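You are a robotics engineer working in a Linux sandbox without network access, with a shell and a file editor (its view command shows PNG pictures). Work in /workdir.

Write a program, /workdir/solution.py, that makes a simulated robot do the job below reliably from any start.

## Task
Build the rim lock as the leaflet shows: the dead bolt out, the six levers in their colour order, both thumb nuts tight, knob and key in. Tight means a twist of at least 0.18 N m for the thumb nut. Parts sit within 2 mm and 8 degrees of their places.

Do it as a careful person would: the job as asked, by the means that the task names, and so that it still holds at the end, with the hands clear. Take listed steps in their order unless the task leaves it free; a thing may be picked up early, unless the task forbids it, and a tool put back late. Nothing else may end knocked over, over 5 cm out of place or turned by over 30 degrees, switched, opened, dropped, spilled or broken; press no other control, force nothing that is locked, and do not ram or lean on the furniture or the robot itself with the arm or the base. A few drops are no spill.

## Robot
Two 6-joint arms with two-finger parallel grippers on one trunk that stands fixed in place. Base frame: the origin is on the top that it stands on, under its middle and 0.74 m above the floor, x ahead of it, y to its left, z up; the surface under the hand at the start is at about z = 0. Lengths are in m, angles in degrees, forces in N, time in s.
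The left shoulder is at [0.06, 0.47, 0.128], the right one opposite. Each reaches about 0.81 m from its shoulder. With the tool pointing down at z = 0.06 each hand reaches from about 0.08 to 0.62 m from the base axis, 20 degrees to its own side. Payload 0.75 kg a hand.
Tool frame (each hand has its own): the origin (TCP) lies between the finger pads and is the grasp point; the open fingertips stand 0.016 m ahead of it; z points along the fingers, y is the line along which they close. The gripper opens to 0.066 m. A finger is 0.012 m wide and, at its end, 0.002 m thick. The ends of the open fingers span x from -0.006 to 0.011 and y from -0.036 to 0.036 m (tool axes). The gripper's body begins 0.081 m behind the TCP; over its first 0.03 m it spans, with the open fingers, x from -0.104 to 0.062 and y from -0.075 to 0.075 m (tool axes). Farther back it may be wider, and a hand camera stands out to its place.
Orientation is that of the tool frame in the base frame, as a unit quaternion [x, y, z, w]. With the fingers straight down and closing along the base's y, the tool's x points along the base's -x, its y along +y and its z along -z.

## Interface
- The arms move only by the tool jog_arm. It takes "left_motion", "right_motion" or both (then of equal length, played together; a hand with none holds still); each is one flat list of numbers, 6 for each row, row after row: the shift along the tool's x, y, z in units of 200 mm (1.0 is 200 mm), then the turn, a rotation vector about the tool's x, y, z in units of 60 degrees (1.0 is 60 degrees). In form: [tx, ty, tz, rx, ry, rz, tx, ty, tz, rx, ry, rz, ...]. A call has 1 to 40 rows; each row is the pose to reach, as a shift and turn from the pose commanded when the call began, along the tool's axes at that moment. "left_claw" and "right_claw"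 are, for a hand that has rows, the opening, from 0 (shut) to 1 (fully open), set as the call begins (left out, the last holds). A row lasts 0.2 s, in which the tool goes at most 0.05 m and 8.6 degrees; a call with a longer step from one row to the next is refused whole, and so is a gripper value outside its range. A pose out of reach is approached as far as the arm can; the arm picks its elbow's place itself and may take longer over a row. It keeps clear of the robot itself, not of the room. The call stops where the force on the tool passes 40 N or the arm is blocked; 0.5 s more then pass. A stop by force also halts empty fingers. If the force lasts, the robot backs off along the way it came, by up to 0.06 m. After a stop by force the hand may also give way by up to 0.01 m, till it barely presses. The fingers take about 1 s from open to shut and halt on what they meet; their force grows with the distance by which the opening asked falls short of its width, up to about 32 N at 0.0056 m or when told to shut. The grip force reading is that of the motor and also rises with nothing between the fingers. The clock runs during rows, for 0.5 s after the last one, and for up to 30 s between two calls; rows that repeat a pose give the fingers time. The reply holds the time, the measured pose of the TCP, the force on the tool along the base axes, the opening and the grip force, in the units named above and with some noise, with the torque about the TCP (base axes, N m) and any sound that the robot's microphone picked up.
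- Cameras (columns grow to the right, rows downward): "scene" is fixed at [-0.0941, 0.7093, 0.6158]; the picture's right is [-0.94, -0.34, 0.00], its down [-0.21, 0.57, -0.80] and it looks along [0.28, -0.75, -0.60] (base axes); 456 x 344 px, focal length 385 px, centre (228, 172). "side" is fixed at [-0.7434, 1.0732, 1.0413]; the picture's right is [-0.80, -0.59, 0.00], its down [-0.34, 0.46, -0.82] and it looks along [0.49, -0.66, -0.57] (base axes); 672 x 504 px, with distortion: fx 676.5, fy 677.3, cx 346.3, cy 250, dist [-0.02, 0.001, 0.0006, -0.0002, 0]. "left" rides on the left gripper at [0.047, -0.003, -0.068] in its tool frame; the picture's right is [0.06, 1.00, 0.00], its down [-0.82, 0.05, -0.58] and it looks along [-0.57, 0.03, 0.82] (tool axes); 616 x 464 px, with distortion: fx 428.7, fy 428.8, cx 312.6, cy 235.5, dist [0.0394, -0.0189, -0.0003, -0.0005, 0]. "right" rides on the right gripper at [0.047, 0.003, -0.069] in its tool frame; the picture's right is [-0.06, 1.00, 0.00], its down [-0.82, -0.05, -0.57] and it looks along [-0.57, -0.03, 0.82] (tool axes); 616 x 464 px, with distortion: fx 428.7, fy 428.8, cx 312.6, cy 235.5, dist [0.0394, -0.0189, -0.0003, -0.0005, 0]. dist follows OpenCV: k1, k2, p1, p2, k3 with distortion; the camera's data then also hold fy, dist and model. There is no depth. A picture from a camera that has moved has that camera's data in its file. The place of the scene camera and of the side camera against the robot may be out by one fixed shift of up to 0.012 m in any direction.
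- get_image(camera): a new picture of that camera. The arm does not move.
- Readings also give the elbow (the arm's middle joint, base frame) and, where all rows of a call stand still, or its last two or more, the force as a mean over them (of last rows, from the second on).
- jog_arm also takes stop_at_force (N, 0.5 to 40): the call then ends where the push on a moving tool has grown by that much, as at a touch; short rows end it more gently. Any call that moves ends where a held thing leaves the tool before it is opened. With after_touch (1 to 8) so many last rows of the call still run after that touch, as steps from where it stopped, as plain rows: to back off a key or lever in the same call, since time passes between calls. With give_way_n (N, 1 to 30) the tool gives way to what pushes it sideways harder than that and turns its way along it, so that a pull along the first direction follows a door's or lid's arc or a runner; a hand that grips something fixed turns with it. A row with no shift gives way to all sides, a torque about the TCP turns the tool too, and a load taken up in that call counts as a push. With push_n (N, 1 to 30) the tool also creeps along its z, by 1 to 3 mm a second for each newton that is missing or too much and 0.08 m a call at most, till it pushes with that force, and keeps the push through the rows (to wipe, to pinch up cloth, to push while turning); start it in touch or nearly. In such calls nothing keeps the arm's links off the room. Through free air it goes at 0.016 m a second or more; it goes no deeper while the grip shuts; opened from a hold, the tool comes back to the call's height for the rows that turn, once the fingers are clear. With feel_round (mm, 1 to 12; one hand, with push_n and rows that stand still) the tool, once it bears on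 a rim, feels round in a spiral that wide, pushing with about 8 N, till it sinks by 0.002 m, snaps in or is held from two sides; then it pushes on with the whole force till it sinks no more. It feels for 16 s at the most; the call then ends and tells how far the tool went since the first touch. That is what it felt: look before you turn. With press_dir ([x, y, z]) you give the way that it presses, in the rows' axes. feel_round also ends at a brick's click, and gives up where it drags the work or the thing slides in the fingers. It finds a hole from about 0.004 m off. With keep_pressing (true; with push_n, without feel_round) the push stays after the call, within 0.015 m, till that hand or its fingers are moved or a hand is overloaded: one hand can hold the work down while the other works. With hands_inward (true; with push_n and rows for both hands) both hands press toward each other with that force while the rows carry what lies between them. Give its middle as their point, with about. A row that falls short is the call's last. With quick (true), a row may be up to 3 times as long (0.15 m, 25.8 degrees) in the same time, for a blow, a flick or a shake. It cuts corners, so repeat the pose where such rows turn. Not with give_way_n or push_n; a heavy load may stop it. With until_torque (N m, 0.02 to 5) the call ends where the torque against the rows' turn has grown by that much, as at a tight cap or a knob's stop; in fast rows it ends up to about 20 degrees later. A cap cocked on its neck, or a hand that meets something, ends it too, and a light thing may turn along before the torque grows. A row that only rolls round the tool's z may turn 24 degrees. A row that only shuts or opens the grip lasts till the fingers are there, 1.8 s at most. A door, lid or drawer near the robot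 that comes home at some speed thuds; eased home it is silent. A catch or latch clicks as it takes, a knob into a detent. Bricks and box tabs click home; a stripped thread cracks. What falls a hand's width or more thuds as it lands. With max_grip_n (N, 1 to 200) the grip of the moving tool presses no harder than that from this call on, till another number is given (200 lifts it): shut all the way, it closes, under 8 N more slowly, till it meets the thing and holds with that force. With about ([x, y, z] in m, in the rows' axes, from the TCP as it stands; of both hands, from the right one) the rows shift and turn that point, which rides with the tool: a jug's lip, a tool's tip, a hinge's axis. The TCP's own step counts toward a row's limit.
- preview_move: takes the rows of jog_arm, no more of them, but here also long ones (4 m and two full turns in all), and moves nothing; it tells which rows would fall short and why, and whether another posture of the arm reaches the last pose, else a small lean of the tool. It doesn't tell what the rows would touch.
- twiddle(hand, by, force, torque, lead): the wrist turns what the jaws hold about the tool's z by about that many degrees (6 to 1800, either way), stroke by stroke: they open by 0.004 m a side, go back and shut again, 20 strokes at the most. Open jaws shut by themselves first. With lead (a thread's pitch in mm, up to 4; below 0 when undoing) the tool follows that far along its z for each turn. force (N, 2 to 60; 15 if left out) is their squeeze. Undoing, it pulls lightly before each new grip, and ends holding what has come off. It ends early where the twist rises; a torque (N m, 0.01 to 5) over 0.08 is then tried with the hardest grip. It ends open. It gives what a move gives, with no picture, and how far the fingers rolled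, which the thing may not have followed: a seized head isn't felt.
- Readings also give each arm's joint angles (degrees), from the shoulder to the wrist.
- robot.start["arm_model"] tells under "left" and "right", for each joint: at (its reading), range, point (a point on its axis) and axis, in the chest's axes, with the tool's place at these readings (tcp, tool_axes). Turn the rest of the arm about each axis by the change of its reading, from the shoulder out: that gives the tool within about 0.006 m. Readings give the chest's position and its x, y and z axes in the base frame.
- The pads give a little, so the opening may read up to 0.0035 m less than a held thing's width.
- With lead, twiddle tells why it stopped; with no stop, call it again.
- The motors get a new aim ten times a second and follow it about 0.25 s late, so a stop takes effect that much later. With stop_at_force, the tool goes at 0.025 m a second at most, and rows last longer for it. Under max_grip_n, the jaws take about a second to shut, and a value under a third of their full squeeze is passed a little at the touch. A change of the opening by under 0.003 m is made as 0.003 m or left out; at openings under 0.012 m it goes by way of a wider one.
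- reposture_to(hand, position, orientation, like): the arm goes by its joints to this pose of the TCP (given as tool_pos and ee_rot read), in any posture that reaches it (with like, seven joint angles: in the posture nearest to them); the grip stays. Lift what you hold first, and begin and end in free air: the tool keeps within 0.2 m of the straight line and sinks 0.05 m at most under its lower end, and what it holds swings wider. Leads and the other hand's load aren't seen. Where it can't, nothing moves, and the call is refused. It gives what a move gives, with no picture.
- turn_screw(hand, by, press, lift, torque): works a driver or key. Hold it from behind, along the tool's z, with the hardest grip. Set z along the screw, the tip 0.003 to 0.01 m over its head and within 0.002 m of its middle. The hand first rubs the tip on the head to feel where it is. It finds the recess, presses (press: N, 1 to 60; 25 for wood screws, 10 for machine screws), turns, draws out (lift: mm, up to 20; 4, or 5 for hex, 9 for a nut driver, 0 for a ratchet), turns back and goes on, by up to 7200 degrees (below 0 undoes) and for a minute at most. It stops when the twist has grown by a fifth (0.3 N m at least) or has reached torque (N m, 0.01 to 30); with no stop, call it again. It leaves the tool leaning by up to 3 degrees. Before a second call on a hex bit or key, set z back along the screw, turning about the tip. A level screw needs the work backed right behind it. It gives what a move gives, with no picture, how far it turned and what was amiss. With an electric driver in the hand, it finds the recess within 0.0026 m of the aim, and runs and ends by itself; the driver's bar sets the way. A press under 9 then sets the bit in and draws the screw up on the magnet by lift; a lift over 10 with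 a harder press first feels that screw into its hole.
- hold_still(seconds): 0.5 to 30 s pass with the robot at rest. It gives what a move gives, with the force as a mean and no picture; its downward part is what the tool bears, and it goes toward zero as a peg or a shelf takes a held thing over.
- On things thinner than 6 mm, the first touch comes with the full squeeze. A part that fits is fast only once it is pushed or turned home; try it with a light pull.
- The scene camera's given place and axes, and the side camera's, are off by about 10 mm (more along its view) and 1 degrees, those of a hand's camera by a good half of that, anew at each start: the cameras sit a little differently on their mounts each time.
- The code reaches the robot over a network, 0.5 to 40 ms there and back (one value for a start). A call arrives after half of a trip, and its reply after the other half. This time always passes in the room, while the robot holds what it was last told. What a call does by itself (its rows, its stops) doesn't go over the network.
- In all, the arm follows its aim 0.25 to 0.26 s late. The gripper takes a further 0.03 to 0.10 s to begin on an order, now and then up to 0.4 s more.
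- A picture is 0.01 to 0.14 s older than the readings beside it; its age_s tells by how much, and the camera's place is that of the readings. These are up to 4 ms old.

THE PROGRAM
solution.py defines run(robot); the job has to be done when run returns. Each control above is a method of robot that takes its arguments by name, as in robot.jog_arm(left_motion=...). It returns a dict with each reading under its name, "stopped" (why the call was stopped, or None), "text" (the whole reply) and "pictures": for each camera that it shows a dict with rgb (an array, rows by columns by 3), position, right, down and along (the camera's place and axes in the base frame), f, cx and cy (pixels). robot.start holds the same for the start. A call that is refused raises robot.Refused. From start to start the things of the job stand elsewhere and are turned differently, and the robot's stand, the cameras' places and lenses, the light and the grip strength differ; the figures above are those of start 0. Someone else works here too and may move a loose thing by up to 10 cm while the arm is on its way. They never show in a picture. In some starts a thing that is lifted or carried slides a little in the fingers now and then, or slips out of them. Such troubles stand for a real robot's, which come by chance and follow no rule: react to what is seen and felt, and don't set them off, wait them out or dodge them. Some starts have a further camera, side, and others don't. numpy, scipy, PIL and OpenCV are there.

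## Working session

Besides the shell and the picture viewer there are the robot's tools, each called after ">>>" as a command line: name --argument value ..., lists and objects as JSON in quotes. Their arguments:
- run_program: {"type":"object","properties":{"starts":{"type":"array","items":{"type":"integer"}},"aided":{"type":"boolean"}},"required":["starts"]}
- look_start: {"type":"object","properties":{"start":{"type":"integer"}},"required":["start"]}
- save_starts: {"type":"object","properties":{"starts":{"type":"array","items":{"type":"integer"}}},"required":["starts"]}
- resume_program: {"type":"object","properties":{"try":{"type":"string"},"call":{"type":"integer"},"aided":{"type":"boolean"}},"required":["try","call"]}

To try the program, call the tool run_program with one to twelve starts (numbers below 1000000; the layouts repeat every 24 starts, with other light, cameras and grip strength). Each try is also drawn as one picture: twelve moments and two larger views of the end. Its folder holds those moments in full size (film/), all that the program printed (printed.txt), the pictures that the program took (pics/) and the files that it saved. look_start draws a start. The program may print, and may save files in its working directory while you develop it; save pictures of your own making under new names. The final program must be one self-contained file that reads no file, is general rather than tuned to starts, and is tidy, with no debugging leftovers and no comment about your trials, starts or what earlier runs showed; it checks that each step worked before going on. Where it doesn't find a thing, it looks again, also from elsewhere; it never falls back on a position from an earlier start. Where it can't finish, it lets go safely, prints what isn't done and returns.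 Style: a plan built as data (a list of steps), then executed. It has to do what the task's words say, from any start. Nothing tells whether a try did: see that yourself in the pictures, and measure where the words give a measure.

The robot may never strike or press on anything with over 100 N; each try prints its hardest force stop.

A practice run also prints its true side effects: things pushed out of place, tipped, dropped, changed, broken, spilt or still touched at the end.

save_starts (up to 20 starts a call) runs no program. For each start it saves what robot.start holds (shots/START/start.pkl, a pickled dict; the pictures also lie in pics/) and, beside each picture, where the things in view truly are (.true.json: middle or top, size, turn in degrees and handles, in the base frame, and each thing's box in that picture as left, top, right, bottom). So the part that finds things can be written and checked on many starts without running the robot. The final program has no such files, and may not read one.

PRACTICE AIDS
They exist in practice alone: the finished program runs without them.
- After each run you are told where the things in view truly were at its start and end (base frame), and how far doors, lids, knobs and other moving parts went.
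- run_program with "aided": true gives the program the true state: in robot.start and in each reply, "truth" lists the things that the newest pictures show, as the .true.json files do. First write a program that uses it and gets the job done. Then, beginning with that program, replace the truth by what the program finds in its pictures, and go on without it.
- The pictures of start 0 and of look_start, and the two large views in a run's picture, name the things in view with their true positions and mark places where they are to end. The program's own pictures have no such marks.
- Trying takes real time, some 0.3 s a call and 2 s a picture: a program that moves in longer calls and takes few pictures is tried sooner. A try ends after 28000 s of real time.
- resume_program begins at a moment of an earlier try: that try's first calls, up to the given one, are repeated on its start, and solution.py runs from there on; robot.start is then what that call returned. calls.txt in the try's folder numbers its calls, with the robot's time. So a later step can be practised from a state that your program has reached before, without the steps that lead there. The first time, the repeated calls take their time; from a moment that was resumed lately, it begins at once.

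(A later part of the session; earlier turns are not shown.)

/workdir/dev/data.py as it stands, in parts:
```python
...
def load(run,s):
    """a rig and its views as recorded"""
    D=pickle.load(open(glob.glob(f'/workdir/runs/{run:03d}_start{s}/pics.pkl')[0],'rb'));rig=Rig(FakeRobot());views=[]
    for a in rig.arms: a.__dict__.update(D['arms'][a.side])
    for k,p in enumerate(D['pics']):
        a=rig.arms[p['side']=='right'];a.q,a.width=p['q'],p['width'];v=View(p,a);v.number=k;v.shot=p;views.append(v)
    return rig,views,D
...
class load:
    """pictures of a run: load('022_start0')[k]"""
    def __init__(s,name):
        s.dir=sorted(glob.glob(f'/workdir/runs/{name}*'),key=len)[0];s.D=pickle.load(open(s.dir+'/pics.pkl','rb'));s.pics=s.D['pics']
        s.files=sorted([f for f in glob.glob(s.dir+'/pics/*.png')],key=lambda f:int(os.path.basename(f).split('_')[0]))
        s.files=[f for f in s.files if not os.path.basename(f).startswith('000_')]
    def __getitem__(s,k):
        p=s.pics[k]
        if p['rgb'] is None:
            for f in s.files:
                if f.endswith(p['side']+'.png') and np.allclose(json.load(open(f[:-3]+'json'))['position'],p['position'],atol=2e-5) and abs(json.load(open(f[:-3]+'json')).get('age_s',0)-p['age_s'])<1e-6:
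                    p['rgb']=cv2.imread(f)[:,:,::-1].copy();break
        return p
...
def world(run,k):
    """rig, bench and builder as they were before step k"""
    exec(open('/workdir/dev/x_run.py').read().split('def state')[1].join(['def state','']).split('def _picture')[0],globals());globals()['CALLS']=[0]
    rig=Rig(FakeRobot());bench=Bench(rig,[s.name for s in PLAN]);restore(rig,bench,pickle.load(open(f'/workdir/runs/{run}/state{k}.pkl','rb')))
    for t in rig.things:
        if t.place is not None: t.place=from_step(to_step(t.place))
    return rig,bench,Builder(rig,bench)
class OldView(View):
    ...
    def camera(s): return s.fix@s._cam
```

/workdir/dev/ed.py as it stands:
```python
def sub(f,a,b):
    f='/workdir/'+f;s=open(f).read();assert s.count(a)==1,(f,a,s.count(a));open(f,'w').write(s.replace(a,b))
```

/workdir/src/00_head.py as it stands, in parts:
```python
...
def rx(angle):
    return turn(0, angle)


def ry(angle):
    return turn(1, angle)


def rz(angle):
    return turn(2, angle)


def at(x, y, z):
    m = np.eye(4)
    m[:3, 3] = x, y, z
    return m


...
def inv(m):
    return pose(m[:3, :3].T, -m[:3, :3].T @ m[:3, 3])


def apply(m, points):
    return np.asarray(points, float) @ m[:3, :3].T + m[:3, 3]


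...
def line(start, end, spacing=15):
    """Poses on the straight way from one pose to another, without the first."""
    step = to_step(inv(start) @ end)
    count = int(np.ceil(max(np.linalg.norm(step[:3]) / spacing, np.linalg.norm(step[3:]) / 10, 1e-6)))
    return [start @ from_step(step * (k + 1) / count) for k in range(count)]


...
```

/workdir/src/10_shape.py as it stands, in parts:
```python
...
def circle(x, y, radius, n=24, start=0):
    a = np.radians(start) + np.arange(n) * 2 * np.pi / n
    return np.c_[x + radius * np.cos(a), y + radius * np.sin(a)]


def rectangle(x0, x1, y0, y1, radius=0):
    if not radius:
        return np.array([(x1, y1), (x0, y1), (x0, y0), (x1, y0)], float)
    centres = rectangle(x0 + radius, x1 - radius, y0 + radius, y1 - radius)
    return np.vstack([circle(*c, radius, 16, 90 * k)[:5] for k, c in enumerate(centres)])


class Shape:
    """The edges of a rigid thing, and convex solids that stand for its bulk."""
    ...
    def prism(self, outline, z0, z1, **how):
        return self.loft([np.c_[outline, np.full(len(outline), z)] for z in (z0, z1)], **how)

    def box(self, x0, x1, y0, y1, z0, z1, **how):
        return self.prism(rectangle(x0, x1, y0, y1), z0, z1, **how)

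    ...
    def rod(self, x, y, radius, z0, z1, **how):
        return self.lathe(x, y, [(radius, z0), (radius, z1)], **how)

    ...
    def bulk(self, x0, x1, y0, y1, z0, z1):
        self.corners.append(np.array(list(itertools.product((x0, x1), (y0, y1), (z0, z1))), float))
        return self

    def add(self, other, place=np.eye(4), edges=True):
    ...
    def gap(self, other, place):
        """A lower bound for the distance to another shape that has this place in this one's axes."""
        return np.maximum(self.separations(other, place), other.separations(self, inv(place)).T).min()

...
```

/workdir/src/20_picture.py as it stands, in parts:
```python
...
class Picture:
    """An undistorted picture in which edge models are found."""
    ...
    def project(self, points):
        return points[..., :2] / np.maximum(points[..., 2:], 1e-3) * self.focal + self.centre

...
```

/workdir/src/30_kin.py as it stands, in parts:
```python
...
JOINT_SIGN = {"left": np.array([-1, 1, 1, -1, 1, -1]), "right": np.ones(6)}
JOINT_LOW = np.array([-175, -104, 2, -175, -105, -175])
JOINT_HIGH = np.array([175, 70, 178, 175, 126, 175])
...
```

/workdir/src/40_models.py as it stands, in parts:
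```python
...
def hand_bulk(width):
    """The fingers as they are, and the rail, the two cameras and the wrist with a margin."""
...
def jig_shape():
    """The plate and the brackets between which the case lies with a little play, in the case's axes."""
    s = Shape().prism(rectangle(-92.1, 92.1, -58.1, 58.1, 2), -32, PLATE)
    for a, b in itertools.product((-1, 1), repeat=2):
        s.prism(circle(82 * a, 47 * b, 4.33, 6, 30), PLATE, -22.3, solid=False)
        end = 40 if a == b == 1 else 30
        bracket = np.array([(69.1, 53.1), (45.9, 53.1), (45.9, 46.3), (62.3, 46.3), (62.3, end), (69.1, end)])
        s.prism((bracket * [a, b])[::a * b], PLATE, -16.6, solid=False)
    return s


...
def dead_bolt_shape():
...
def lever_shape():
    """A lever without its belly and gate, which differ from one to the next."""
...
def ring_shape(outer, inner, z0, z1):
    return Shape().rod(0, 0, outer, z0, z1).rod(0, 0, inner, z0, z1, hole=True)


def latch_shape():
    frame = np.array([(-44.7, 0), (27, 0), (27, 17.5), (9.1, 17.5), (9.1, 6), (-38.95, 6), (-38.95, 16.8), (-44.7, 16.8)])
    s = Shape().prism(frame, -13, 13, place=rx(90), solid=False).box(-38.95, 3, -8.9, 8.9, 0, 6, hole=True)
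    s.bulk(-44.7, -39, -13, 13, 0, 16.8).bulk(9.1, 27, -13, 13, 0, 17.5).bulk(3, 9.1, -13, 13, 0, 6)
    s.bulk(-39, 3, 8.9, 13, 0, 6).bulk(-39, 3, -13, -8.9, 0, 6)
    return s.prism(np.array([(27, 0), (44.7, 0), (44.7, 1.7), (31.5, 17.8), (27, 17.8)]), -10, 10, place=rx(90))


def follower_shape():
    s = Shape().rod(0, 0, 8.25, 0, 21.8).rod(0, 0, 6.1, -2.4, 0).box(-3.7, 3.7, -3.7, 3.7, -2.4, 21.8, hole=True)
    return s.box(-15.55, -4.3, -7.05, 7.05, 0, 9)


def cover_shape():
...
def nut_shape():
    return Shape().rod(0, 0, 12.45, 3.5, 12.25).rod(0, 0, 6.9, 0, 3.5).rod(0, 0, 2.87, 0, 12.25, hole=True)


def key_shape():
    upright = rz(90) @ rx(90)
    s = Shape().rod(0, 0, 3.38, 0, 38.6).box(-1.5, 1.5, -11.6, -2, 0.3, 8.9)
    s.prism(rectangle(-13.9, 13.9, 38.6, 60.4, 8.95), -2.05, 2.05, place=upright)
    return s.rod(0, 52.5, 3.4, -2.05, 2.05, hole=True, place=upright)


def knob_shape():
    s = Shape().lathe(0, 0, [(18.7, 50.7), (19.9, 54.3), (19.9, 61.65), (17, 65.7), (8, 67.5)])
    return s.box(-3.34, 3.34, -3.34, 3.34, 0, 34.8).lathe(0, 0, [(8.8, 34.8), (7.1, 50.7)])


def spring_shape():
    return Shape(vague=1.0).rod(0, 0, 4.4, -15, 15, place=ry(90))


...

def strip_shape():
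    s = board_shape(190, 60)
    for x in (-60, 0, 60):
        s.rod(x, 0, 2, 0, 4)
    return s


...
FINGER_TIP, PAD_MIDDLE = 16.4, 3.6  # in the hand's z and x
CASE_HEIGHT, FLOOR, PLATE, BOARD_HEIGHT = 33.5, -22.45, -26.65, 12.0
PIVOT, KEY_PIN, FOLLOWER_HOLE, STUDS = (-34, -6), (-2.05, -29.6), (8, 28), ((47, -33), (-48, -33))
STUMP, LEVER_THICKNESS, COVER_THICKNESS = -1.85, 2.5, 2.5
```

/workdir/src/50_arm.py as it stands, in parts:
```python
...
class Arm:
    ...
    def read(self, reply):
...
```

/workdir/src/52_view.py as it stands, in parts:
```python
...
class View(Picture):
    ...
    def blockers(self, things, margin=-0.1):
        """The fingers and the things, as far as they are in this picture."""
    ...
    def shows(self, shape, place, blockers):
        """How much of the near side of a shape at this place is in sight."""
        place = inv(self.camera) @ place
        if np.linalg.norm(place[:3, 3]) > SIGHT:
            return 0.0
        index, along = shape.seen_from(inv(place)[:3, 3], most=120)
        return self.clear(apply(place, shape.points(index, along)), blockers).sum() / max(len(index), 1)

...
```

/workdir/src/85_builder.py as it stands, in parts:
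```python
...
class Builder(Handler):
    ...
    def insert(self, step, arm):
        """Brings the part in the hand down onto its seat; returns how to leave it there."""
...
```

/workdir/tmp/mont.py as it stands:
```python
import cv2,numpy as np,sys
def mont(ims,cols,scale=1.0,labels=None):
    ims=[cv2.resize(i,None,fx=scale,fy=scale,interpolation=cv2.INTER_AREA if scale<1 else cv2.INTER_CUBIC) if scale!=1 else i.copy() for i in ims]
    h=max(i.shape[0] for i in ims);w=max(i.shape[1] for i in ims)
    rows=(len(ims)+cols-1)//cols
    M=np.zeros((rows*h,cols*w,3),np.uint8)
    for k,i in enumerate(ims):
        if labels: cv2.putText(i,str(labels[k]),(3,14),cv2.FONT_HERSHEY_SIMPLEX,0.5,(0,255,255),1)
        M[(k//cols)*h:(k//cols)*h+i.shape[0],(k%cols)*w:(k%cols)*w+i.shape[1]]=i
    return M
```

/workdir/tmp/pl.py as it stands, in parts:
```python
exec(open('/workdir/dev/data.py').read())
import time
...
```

View /workdir/tmp/a.png

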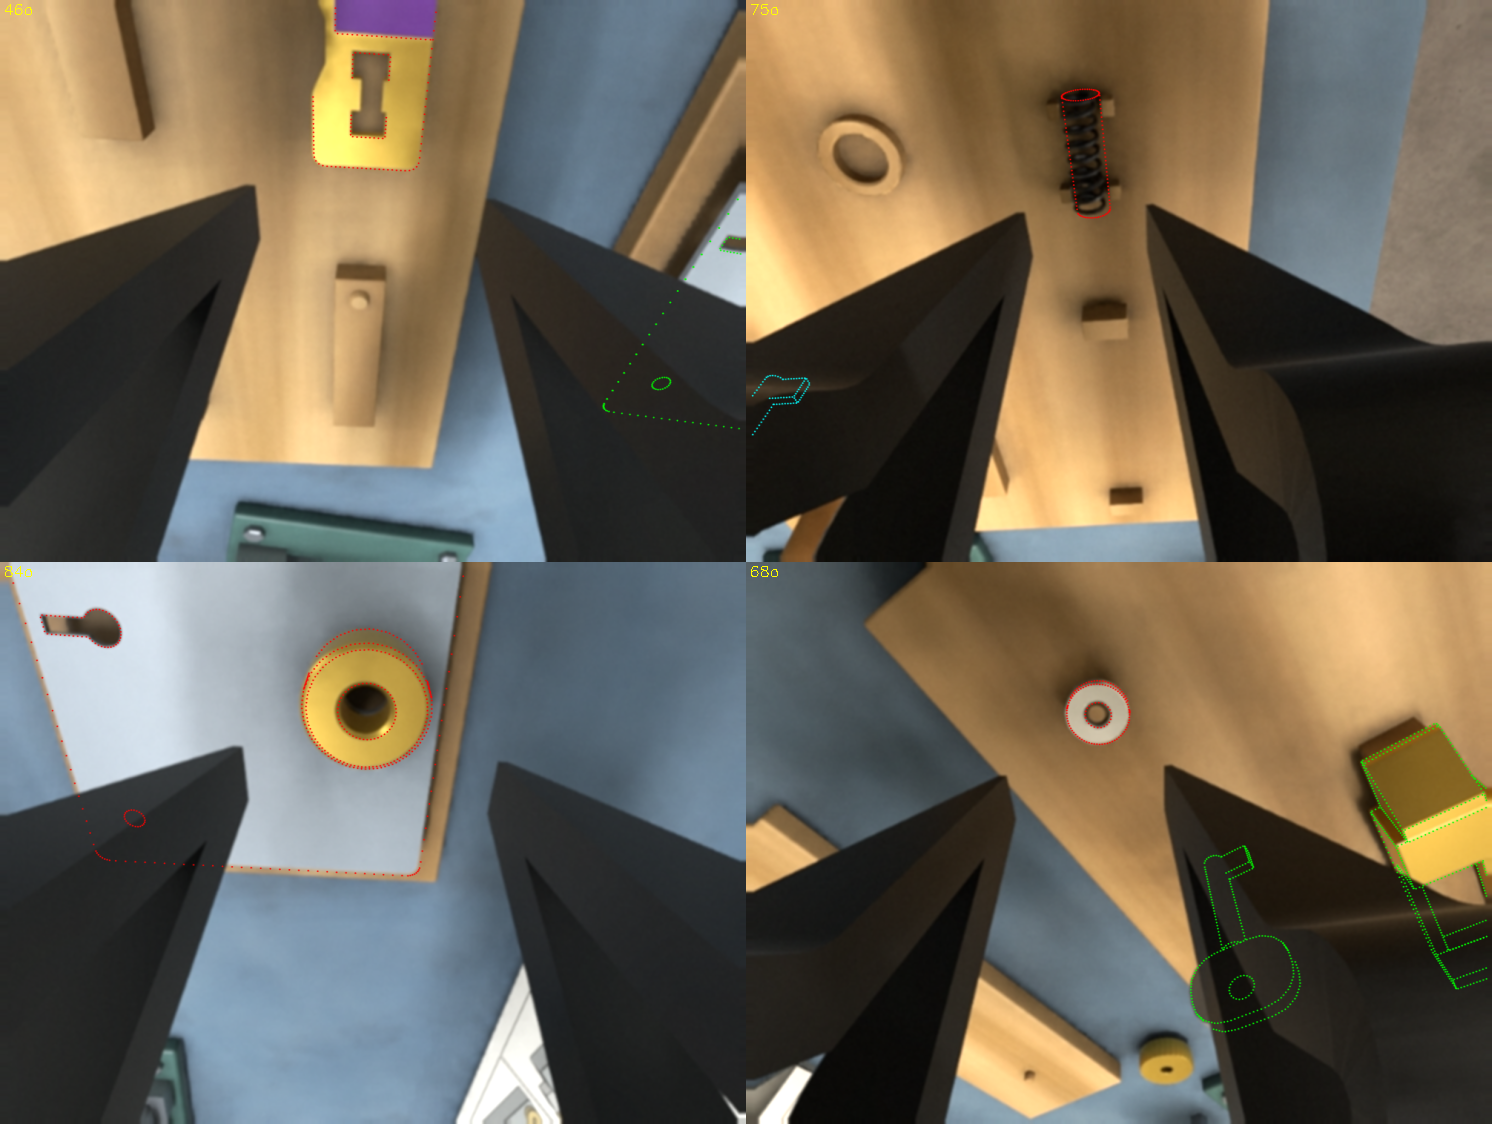

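```bash
cd /workdir && grep -n -A14 "def rectify" dev/lib.py; cat > tmp/r.py <<'E'
exec(open('/workdir/dev/data.py').read())
D=load('022_start0');print(len(D.pics))
rig,bench,b=world('022_start0',13)
def rect(p,M,half,s=3.2):
    pic=Picture(p);xs=np.arange(-half[0],half[0],1/s);ys=np.arange(half[1],-half[1],-1/s)
    g=np.stack([*np.meshgrid(xs,ys),np.zeros((len(ys),len(xs)))],-1);u=pic.project(apply(inv(p['cam'])@M,g))
    im=cv2.remap(pic.rgb,*u.astype(np.float32).transpose(2,0,1),cv2.INTER_CUBIC)[:,:,::-1].clip(0,255).astype(np.uint8).copy()
    for x in range(-100,101,20):
        X=int((x+half[0])*s);cv2.line(im,(X,0),(X,8),(0,0,255));cv2.putText(im,str(x),(X-10,20),0,.35,(0,0,255))
        Y=int((half[1]-x)*s);cv2.line(im,(0,Y),(8,Y),(0,0,255));cv2.putText(im,str(x),(10,Y+3),0,.35,(0,0,255))
        for y in range(-100,101,20): cv2.circle(im,(X,int((half[1]-y)*s)),1,(255,0,0),-1)
    return im
ims=[]
for bi,h in ((0,8),(1,8),(2,10)):
    B=bench.boards[bi];sc=[]
    for k in range(89,len(D.pics)):
        v=OldView(D[k],rig);sc.append((v.shows(B.shape,B.place,v.blockers([]))/ (1+np.linalg.norm(v.camera[:3,3]-B.place[:3,3])/900),k))
    sc.sort(reverse=True);print(sc[:3])
    for _,k in sc[:2]: ims.append(rect(D[k],B.place@at(0,0,h),(115,105),2.2))
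cv2.imwrite('tmp/a.png',np.vstack([np.hstack(ims[0::2]),np.hstack(ims[1::2])]))
E
python3 tmp/r.py
```

```text
61:def rectify(pic,M,x0,x1,y0,y1,z,res=8,grid=10,gain=None):
62-    xs=np.arange(x0,x1,1/res);ys=np.arange(y1,y0,-1/res)
63-    G=np.stack([*np.meshgrid(xs,ys),np.full((len(ys),len(xs)),z)],-1)
64-    u=pic.project(apply(M,G)).astype(np.float32)
65-    im=cv2.remap(pic.rgb,u[...,0],u[...,1],cv2.INTER_CUBIC)[:,:,::-1]
66-    if gain is None: gain=min(3,235/np.percentile(im,98))
67-    im=np.ascontiguousarray(np.clip(im*gain,0,255).astype(np.uint8))
68-    if grid:
69-        for x in range(int(np.ceil(x0/grid))*grid,int(x1)+1,grid):
70-            cv2.putText(im,str(x),(int((x-x0)*res)-8,12),0,.4,(0,255,255),1)
71-            for y in range(int(np.ceil(y0/grid))*grid,int(y1)+1,grid): cv2.drawMarker(im,(int((x-x0)*res),int((y1-y)*res)),(0,0,255),cv2.MARKER_CROSS,5)
72-        for y in range(int(np.ceil(y0/grid))*grid,int(y1)+1,grid): cv2.putText(im,str(y),(0,int((y1-y)*res)+4),0,.4,(0,255,255),1)
73-    return im
74-def plot(series,w=900,h=330,title='',ylim=None,xlim=None):
75-    """series: (x,y,colour,radius or 0 for line)"""
143
[(np.float64(0.6774024242716951), 130), (np.float64(0.6552985675168249), 104), (np.float64(0.6318794716930417), 129)]
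[(np.float64(0.6188007725357353), 127), (np.float64(0.5929108250088017), 124), (np.float64(0.5298924492619034), 123)]
[(np.float64(0.6496336362688182), 136), (np.float64(0.6338196193939839), 111), (np.float64(0.586035344351033), 110)]
```

View /workdir/tmp/a.png

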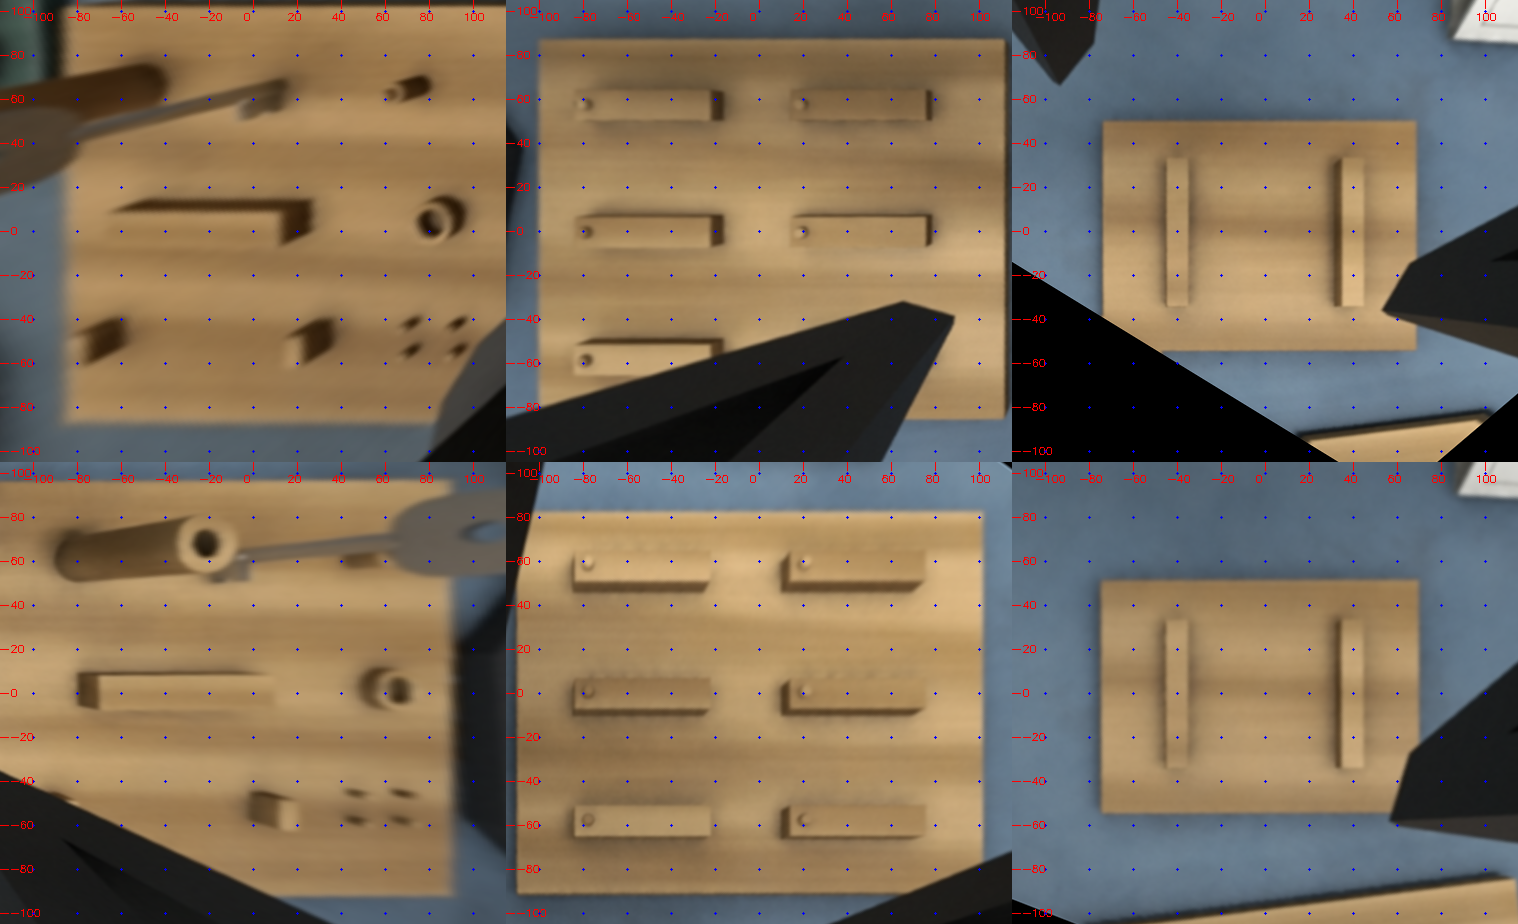

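```bash
cd /workdir && cp -r src src_022 && cat > tmp/e1.py <<'E'
import sys;sys.path.insert(0,'dev')
from ed import sub
M='src/40_models.py'
sub(M,'''def strip_shape():''','''def holder_shapes():
    """What the parts lie on, for the parts board, the lever board and the cover block."""
    parts = Shape().box(-68, 11, -8, 8, 0, 8).box(-84, -76, -62, -50, 0, 8).box(12, 20, -62, -50, 0, 8).rod(61.8, 62, 4, 0, 8)
    levers = Shape()
    for home in LEVER_HOMES:
        levers.add(Shape().box(-6, 56, -7, 7, -8, 0).rod(0, 0, 2.5, 0, 3), home)
    return parts, levers, Shape().box(-45, -35, -34, 34, 0, 10).box(35, 45, -34, 34, 0, 10)


def strip_shape():''')
sub(M,'''        s.prism((bracket * [a, b])[::a * b], PLATE, -16.6, solid=False)
''','''        s.prism((bracket * [a, b])[::a * b], PLATE, -16.6, solid=False)
        s.bulk(46 * a, 69 * a, 46.4 * b, 53 * b, PLATE, -16.7).bulk(62.4 * a, 69 * a, end * b, 46.4 * b, PLATE, -16.7)
''')
sub(M,'''STUMP, LEVER_THICKNESS, COVER_THICKNESS = -1.85, 2.5, 2.5
''','''STUMP, LEVER_THICKNESS, COVER_THICKNESS = -1.85, 2.5, 2.5
LEVER_HOMES = [at(x, y, 8) for x in (19.9, -77.8) for y in (57.8, 0, -57.8)]
''')
sub(M,'Shape(vague=1.0).rod','Shape(vague=3.0).rod')
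sub('src/30_kin.py','JOINT_LOW = np.array([-175, -104, 2, -175, -105, -175])','JOINT_LOW = np.array([-175, -104, 2, -175, 6, -175])  # the wrist is kept bent one way')
E
python3 tmp/e1.py
cat > src/65_kinds.py <<'E'
# ---------------------------------------------------------------- the kinds of parts

class Grip:
    """Where the hand is in a part's axes, how wide the part is there, how little that is liked,
    and how far the part may lean when it is let go and yet come to stand."""

    def __init__(self, place, width, cost=0.0, topple=8):
        self.place, self.width, self.cost, self.topple = place, width, cost, topple
        self.pitch = np.degrees(np.arctan2(-place[2, 0], -place[2, 2]))  # of the part's foot toward the camera


def grips(point, width, depth, turns, pad=PAD_MIDDLE, **how):
    """Grips on a point of a part that lies this far behind the fingertips, turned so from straight down."""
    return [Grip(at(*point) @ turned @ rx(180) @ at(-pad, 0, depth - FINGER_TIP), width, **how) for turned in turns]


def spins(step):
    return [rz(angle) for angle in range(0, 360, step)]


def pitched(pitches, step=360):
    return [spin @ ry(pitch) for spin in spins(step) for pitch in pitches]


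def slanted(*angles):
    """The hand leans toward the part's x, with its camera on either side."""
    return [ry(angle) @ spin for angle in angles for spin in spins(180)]


def bar_grips(x, z, width, depth, end):
    """Grips on a bar 17.5 high: from above, and to right it from its back or from a side."""
    found = grips((x, 0, z), width, depth, slanted(0)) + grips((x, 0, 6), width, 2, slanted(180), cost=3)
    found += grips((end, 0, 8.75), width, 3, slanted(*OVERTURNED), cost=3, topple=68)
    for side in (1, -1):
        found += grips((x + 3, -6 * side, 8.75), 17.5, 3, [rx(90 * side) @ spin for spin in spins(180)], cost=3, topple=46)
    return found


def lever_grips():
    found = grips((49, 0, 1.25), 24, 2.5, slanted(0, 180)) + grips((14, 0, 1.25), 24, 2.5, slanted(0, 180), cost=1)
    for x, side in ((46, 1), (18, -1)):
        found += grips((x, 0, 1.25), 24, -1.5, slanted(*np.multiply(side, OVERTURNED)), cost=3, topple=72)
    return found


class Rest:
    """A way for a part to lie, at any heading: by itself, or leaning on something."""

    def __init__(self, tilt=0, rolls=(0,), period=360, leaning=False):
        self.poses, self.period, self.leaning = [rx(tilt) @ rz(roll) for roll in rolls], period, leaning

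    def turns(self, size):
        return [rz(yaw) @ tilted for tilted in self.poses for yaw in np.arange(0, self.period, min(15, 450 / size))]


def leaning(tilts, rolls=(0,)):
    return [Rest(tilt, rolls, leaning=True) for tilt in tilts]


class Kind:
    """A shape with its grips, the ways it may lie, the turns that leave it as it is, and a patch of its colour."""

    def __init__(self, shape, grips, tint, rests, twins=(np.eye(4),), patch=None, plain=0.45, blind=()):
        self.shape, self.tint, self.twins, self.rests = shape, np.array(tint), twins, rests
        self.blind = blind  # turns that hardly show from above
        self.plain = plain  # how well it matches a picture at the least
        self.grips = [grip for grip in grips if shape.gap(hand_bulk(grip.width + 2), grip.place) > 0]
        self.patch = shape.corners[0] if patch is None else patch
        self.size = np.linalg.norm(np.ptp(shape.hull, axis=0))
        self.round = len(twins) >= 24


class Part(Thing):
    def __init__(self, name, kind):
        super().__init__(name, kind.shape)
        self.kind, self.cov, self.grip = kind, None, None
        self.sure = False  # whether it is still thought to lie at its place
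        self.seat = None  # in the case's axes, once it is fitted


LEVER_TINTS = {"red": (0.95, -0.1, -0.35), "white": (0.05, -0.05, 0.55), "blue": (-0.35, 0.55, 0),
               "black": (0.05, 0, -0.5), "green": (-0.75, -0.5, 0.15), "purple": (0.45, 0.55, -0.15)}
ANY_PITCH, OVERTURNED, ANY_SIDE = range(-180, 180, 10), (125, 130, 135, 140), (0, 90, 180, 270)


def kinds():
    def flips(height):
        return spins(15) + [spin @ at(0, 0, height) @ rx(180) for spin in spins(15)]

    lever, patch = (lever_shape(), lever_grips()), np.c_[rectangle(10, 19, -8, 8), np.full(4, LEVER_THICKNESS)]
    flat = [Rest(), Rest(180)] + leaning((20, 160), ANY_SIDE)
    bar = flat + [Rest(90, (0, 180))]
    hub = [grip for spin in spins(15) for grip in grips((*FOLLOWER_HOLE, 9), 28, 3.5, [spin], cost=3 * abs(spin[0, 1]))]
    return {
        **{colour + " lever": Kind(*lever, tint, flat, patch=patch) for colour, tint in LEVER_TINTS.items()},
        "dead bolt": Kind(dead_bolt_shape(), bar_grips(29, 14.5, 21.4, 3, 50), (0, 0, 0), bar),
        "key bush": Kind(ring_shape(6.96, 2.3, 0, 8.5), grips((0, 0, 5), 13.9, 2.5, pitched(ANY_PITCH), topple=30),
                         (0.7, -0.6, -0.3), [Rest(period=1), Rest(90, period=180)] + leaning([50]), flips(8.5)),
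        "packing washer": Kind(ring_shape(8, 3.34, 0, 2.5), grips((0, 0, 1.25), 16, 2, pitched([0])), (0, 0, 0),
                               [Rest(period=1)] + leaning([30]), flips(2.5)),
        "latch": Kind(latch_shape(), bar_grips(15, 16, 26, 2.2, 18), (0.2, -1, 0), bar),
        "latch spring": Kind(spring_shape(), grips((0, 0, 0), 9, 2, pitched([0])), (0, 0, 0),
                             [Rest(period=180)] + leaning([25], [90]),
                             [spin @ rx(roll) for spin in spins(180) for roll in (0, -12, 12)], plain=0.3),
        "follower": Kind(follower_shape(), grips((0, 0, 18), 16.5, 3, pitched(ANY_PITCH, 15)), (-0.05, 0.05, 0),
                         [Rest(), Rest(180), Rest(90, [4]), Rest(90, [176]), Rest(120, [90])]
                         + leaning([90], (45, 90, 135)) + leaning([60], (0, 90, 180))),
        "cover": Kind(cover_shape(), hub, (0, 0, 0), [Rest()] + leaning([15], ANY_SIDE)),
        "thumb nut": Kind(nut_shape(), grips((0, 0, 8), 24.9, 3, pitched(ANY_PITCH), pad=0, topple=35), (0.2, -1, 0),
                          [Rest(period=1), Rest(180, period=1), Rest(90)] + leaning((30, 60, 120, 150)), spins(15)),
        "key": Kind(key_shape(), grips((0, 0, 48), 4.1, 5, [rz(90) @ turned for turned in pitched((0, 15), 180)])
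                    + grips((0, 0, 45.5), 27.8, -0.7, slanted(-45, -40, 40, 45), cost=1), (0, 0, 0),
                    [Rest(), Rest(90, (90, -90))] + leaning((70, 110), (90, -90))),
        "knob": Kind(knob_shape(), grips((0, 0, 58), 39.8, 4, pitched(range(-36, 60, 12), 15)), (0, 0, -1),
                     [Rest(period=90), Rest(73, (0, 45))] + leaning((60, 85)), spins(90),
                     blind=[rz(angle) for angle in (-30, -15, 15, 30, 45)]),
    }


E
cat > tmp/l.py <<'E'
exec(open('/workdir/dev/data.py').read())
E
grep -n "def overlay" -A22 dev/lib.py | head -40; head -12 dev/lib.py
```

```text
7:def overlay(pic,items,scale=2,crop=None,gain=None,blockers=()):
8-    im=pic.rgb[:,:,::-1]
9-    if gain is None: gain=min(3,235/np.percentile(im,98))
10-    im=np.clip(im*gain,0,255).astype(np.uint8)
11-    im=cv2.resize(im,None,fx=scale,fy=scale,interpolation=cv2.INTER_CUBIC)
12-    allp=[]
13-    for k,(sh,M) in enumerate(items):
14-        i,a=pic.visible(sh,M,blockers)
15-        if not len(i): continue
16-        _,px,_=pic.outline(sh,M,i,a); allp.append(px)
17-        for u in px: cv2.circle(im,tuple(np.round(((u+.5)*scale-.5)*16).astype(int)),12,[(0,0,255),(0,255,0),(255,0,255),(255,255,0)][k%4],-1,cv2.LINE_AA,4)
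18-    if crop=='auto' and allp:
19-        a=np.vstack(allp); crop=(max(0,a[:,0].min()-15),max(0,a[:,1].min()-15),a[:,0].max()+15,a[:,1].max()+15)
20-    if crop is not None and crop!='auto':
21-        x0,y0,x1,y1=[int(c*scale) for c in crop]; im=im[y0:y1,x0:x1]
22-    return im
23-def fitmont(ims,cols,w,h,labels=None):
24-    out=[]
25-    for i in ims:
26-        s=min(w/i.shape[1],h/i.shape[0]); out.append(cv2.resize(i,None,fx=s,fy=s,interpolation=cv2.INTER_AREA if s<1 else cv2.INTER_CUBIC))
27-    return mont(out,cols,1,labels)
28-def learn(make,par,views,fixed=(),widths=(4,3,2,1.4,1,1,.8,.8),sig=3.,posecov=None,verbose=True):
29-    """views: list of [pic, place, blockers]; refines shape parameters and poses together"""
import glob,pickle,json,sys,os
for _f in sorted(glob.glob('/workdir/src/[0-9]*.py')):
    exec(compile(open(_f).read(),_f,'exec'))
sys.path.insert(0,'/workdir/tmp')
from mont import mont
np.set_printoptions(precision=2,suppress=True,linewidth=220)
def overlay(pic,items,scale=2,crop=None,gain=None,blockers=()):
    im=pic.rgb[:,:,::-1]
    if gain is None: gain=min(3,235/np.percentile(im,98))
    im=np.clip(im*gain,0,255).astype(np.uint8)
    im=cv2.resize(im,None,fx=scale,fy=scale,interpolation=cv2.INTER_CUBIC)
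    allp=[]
```

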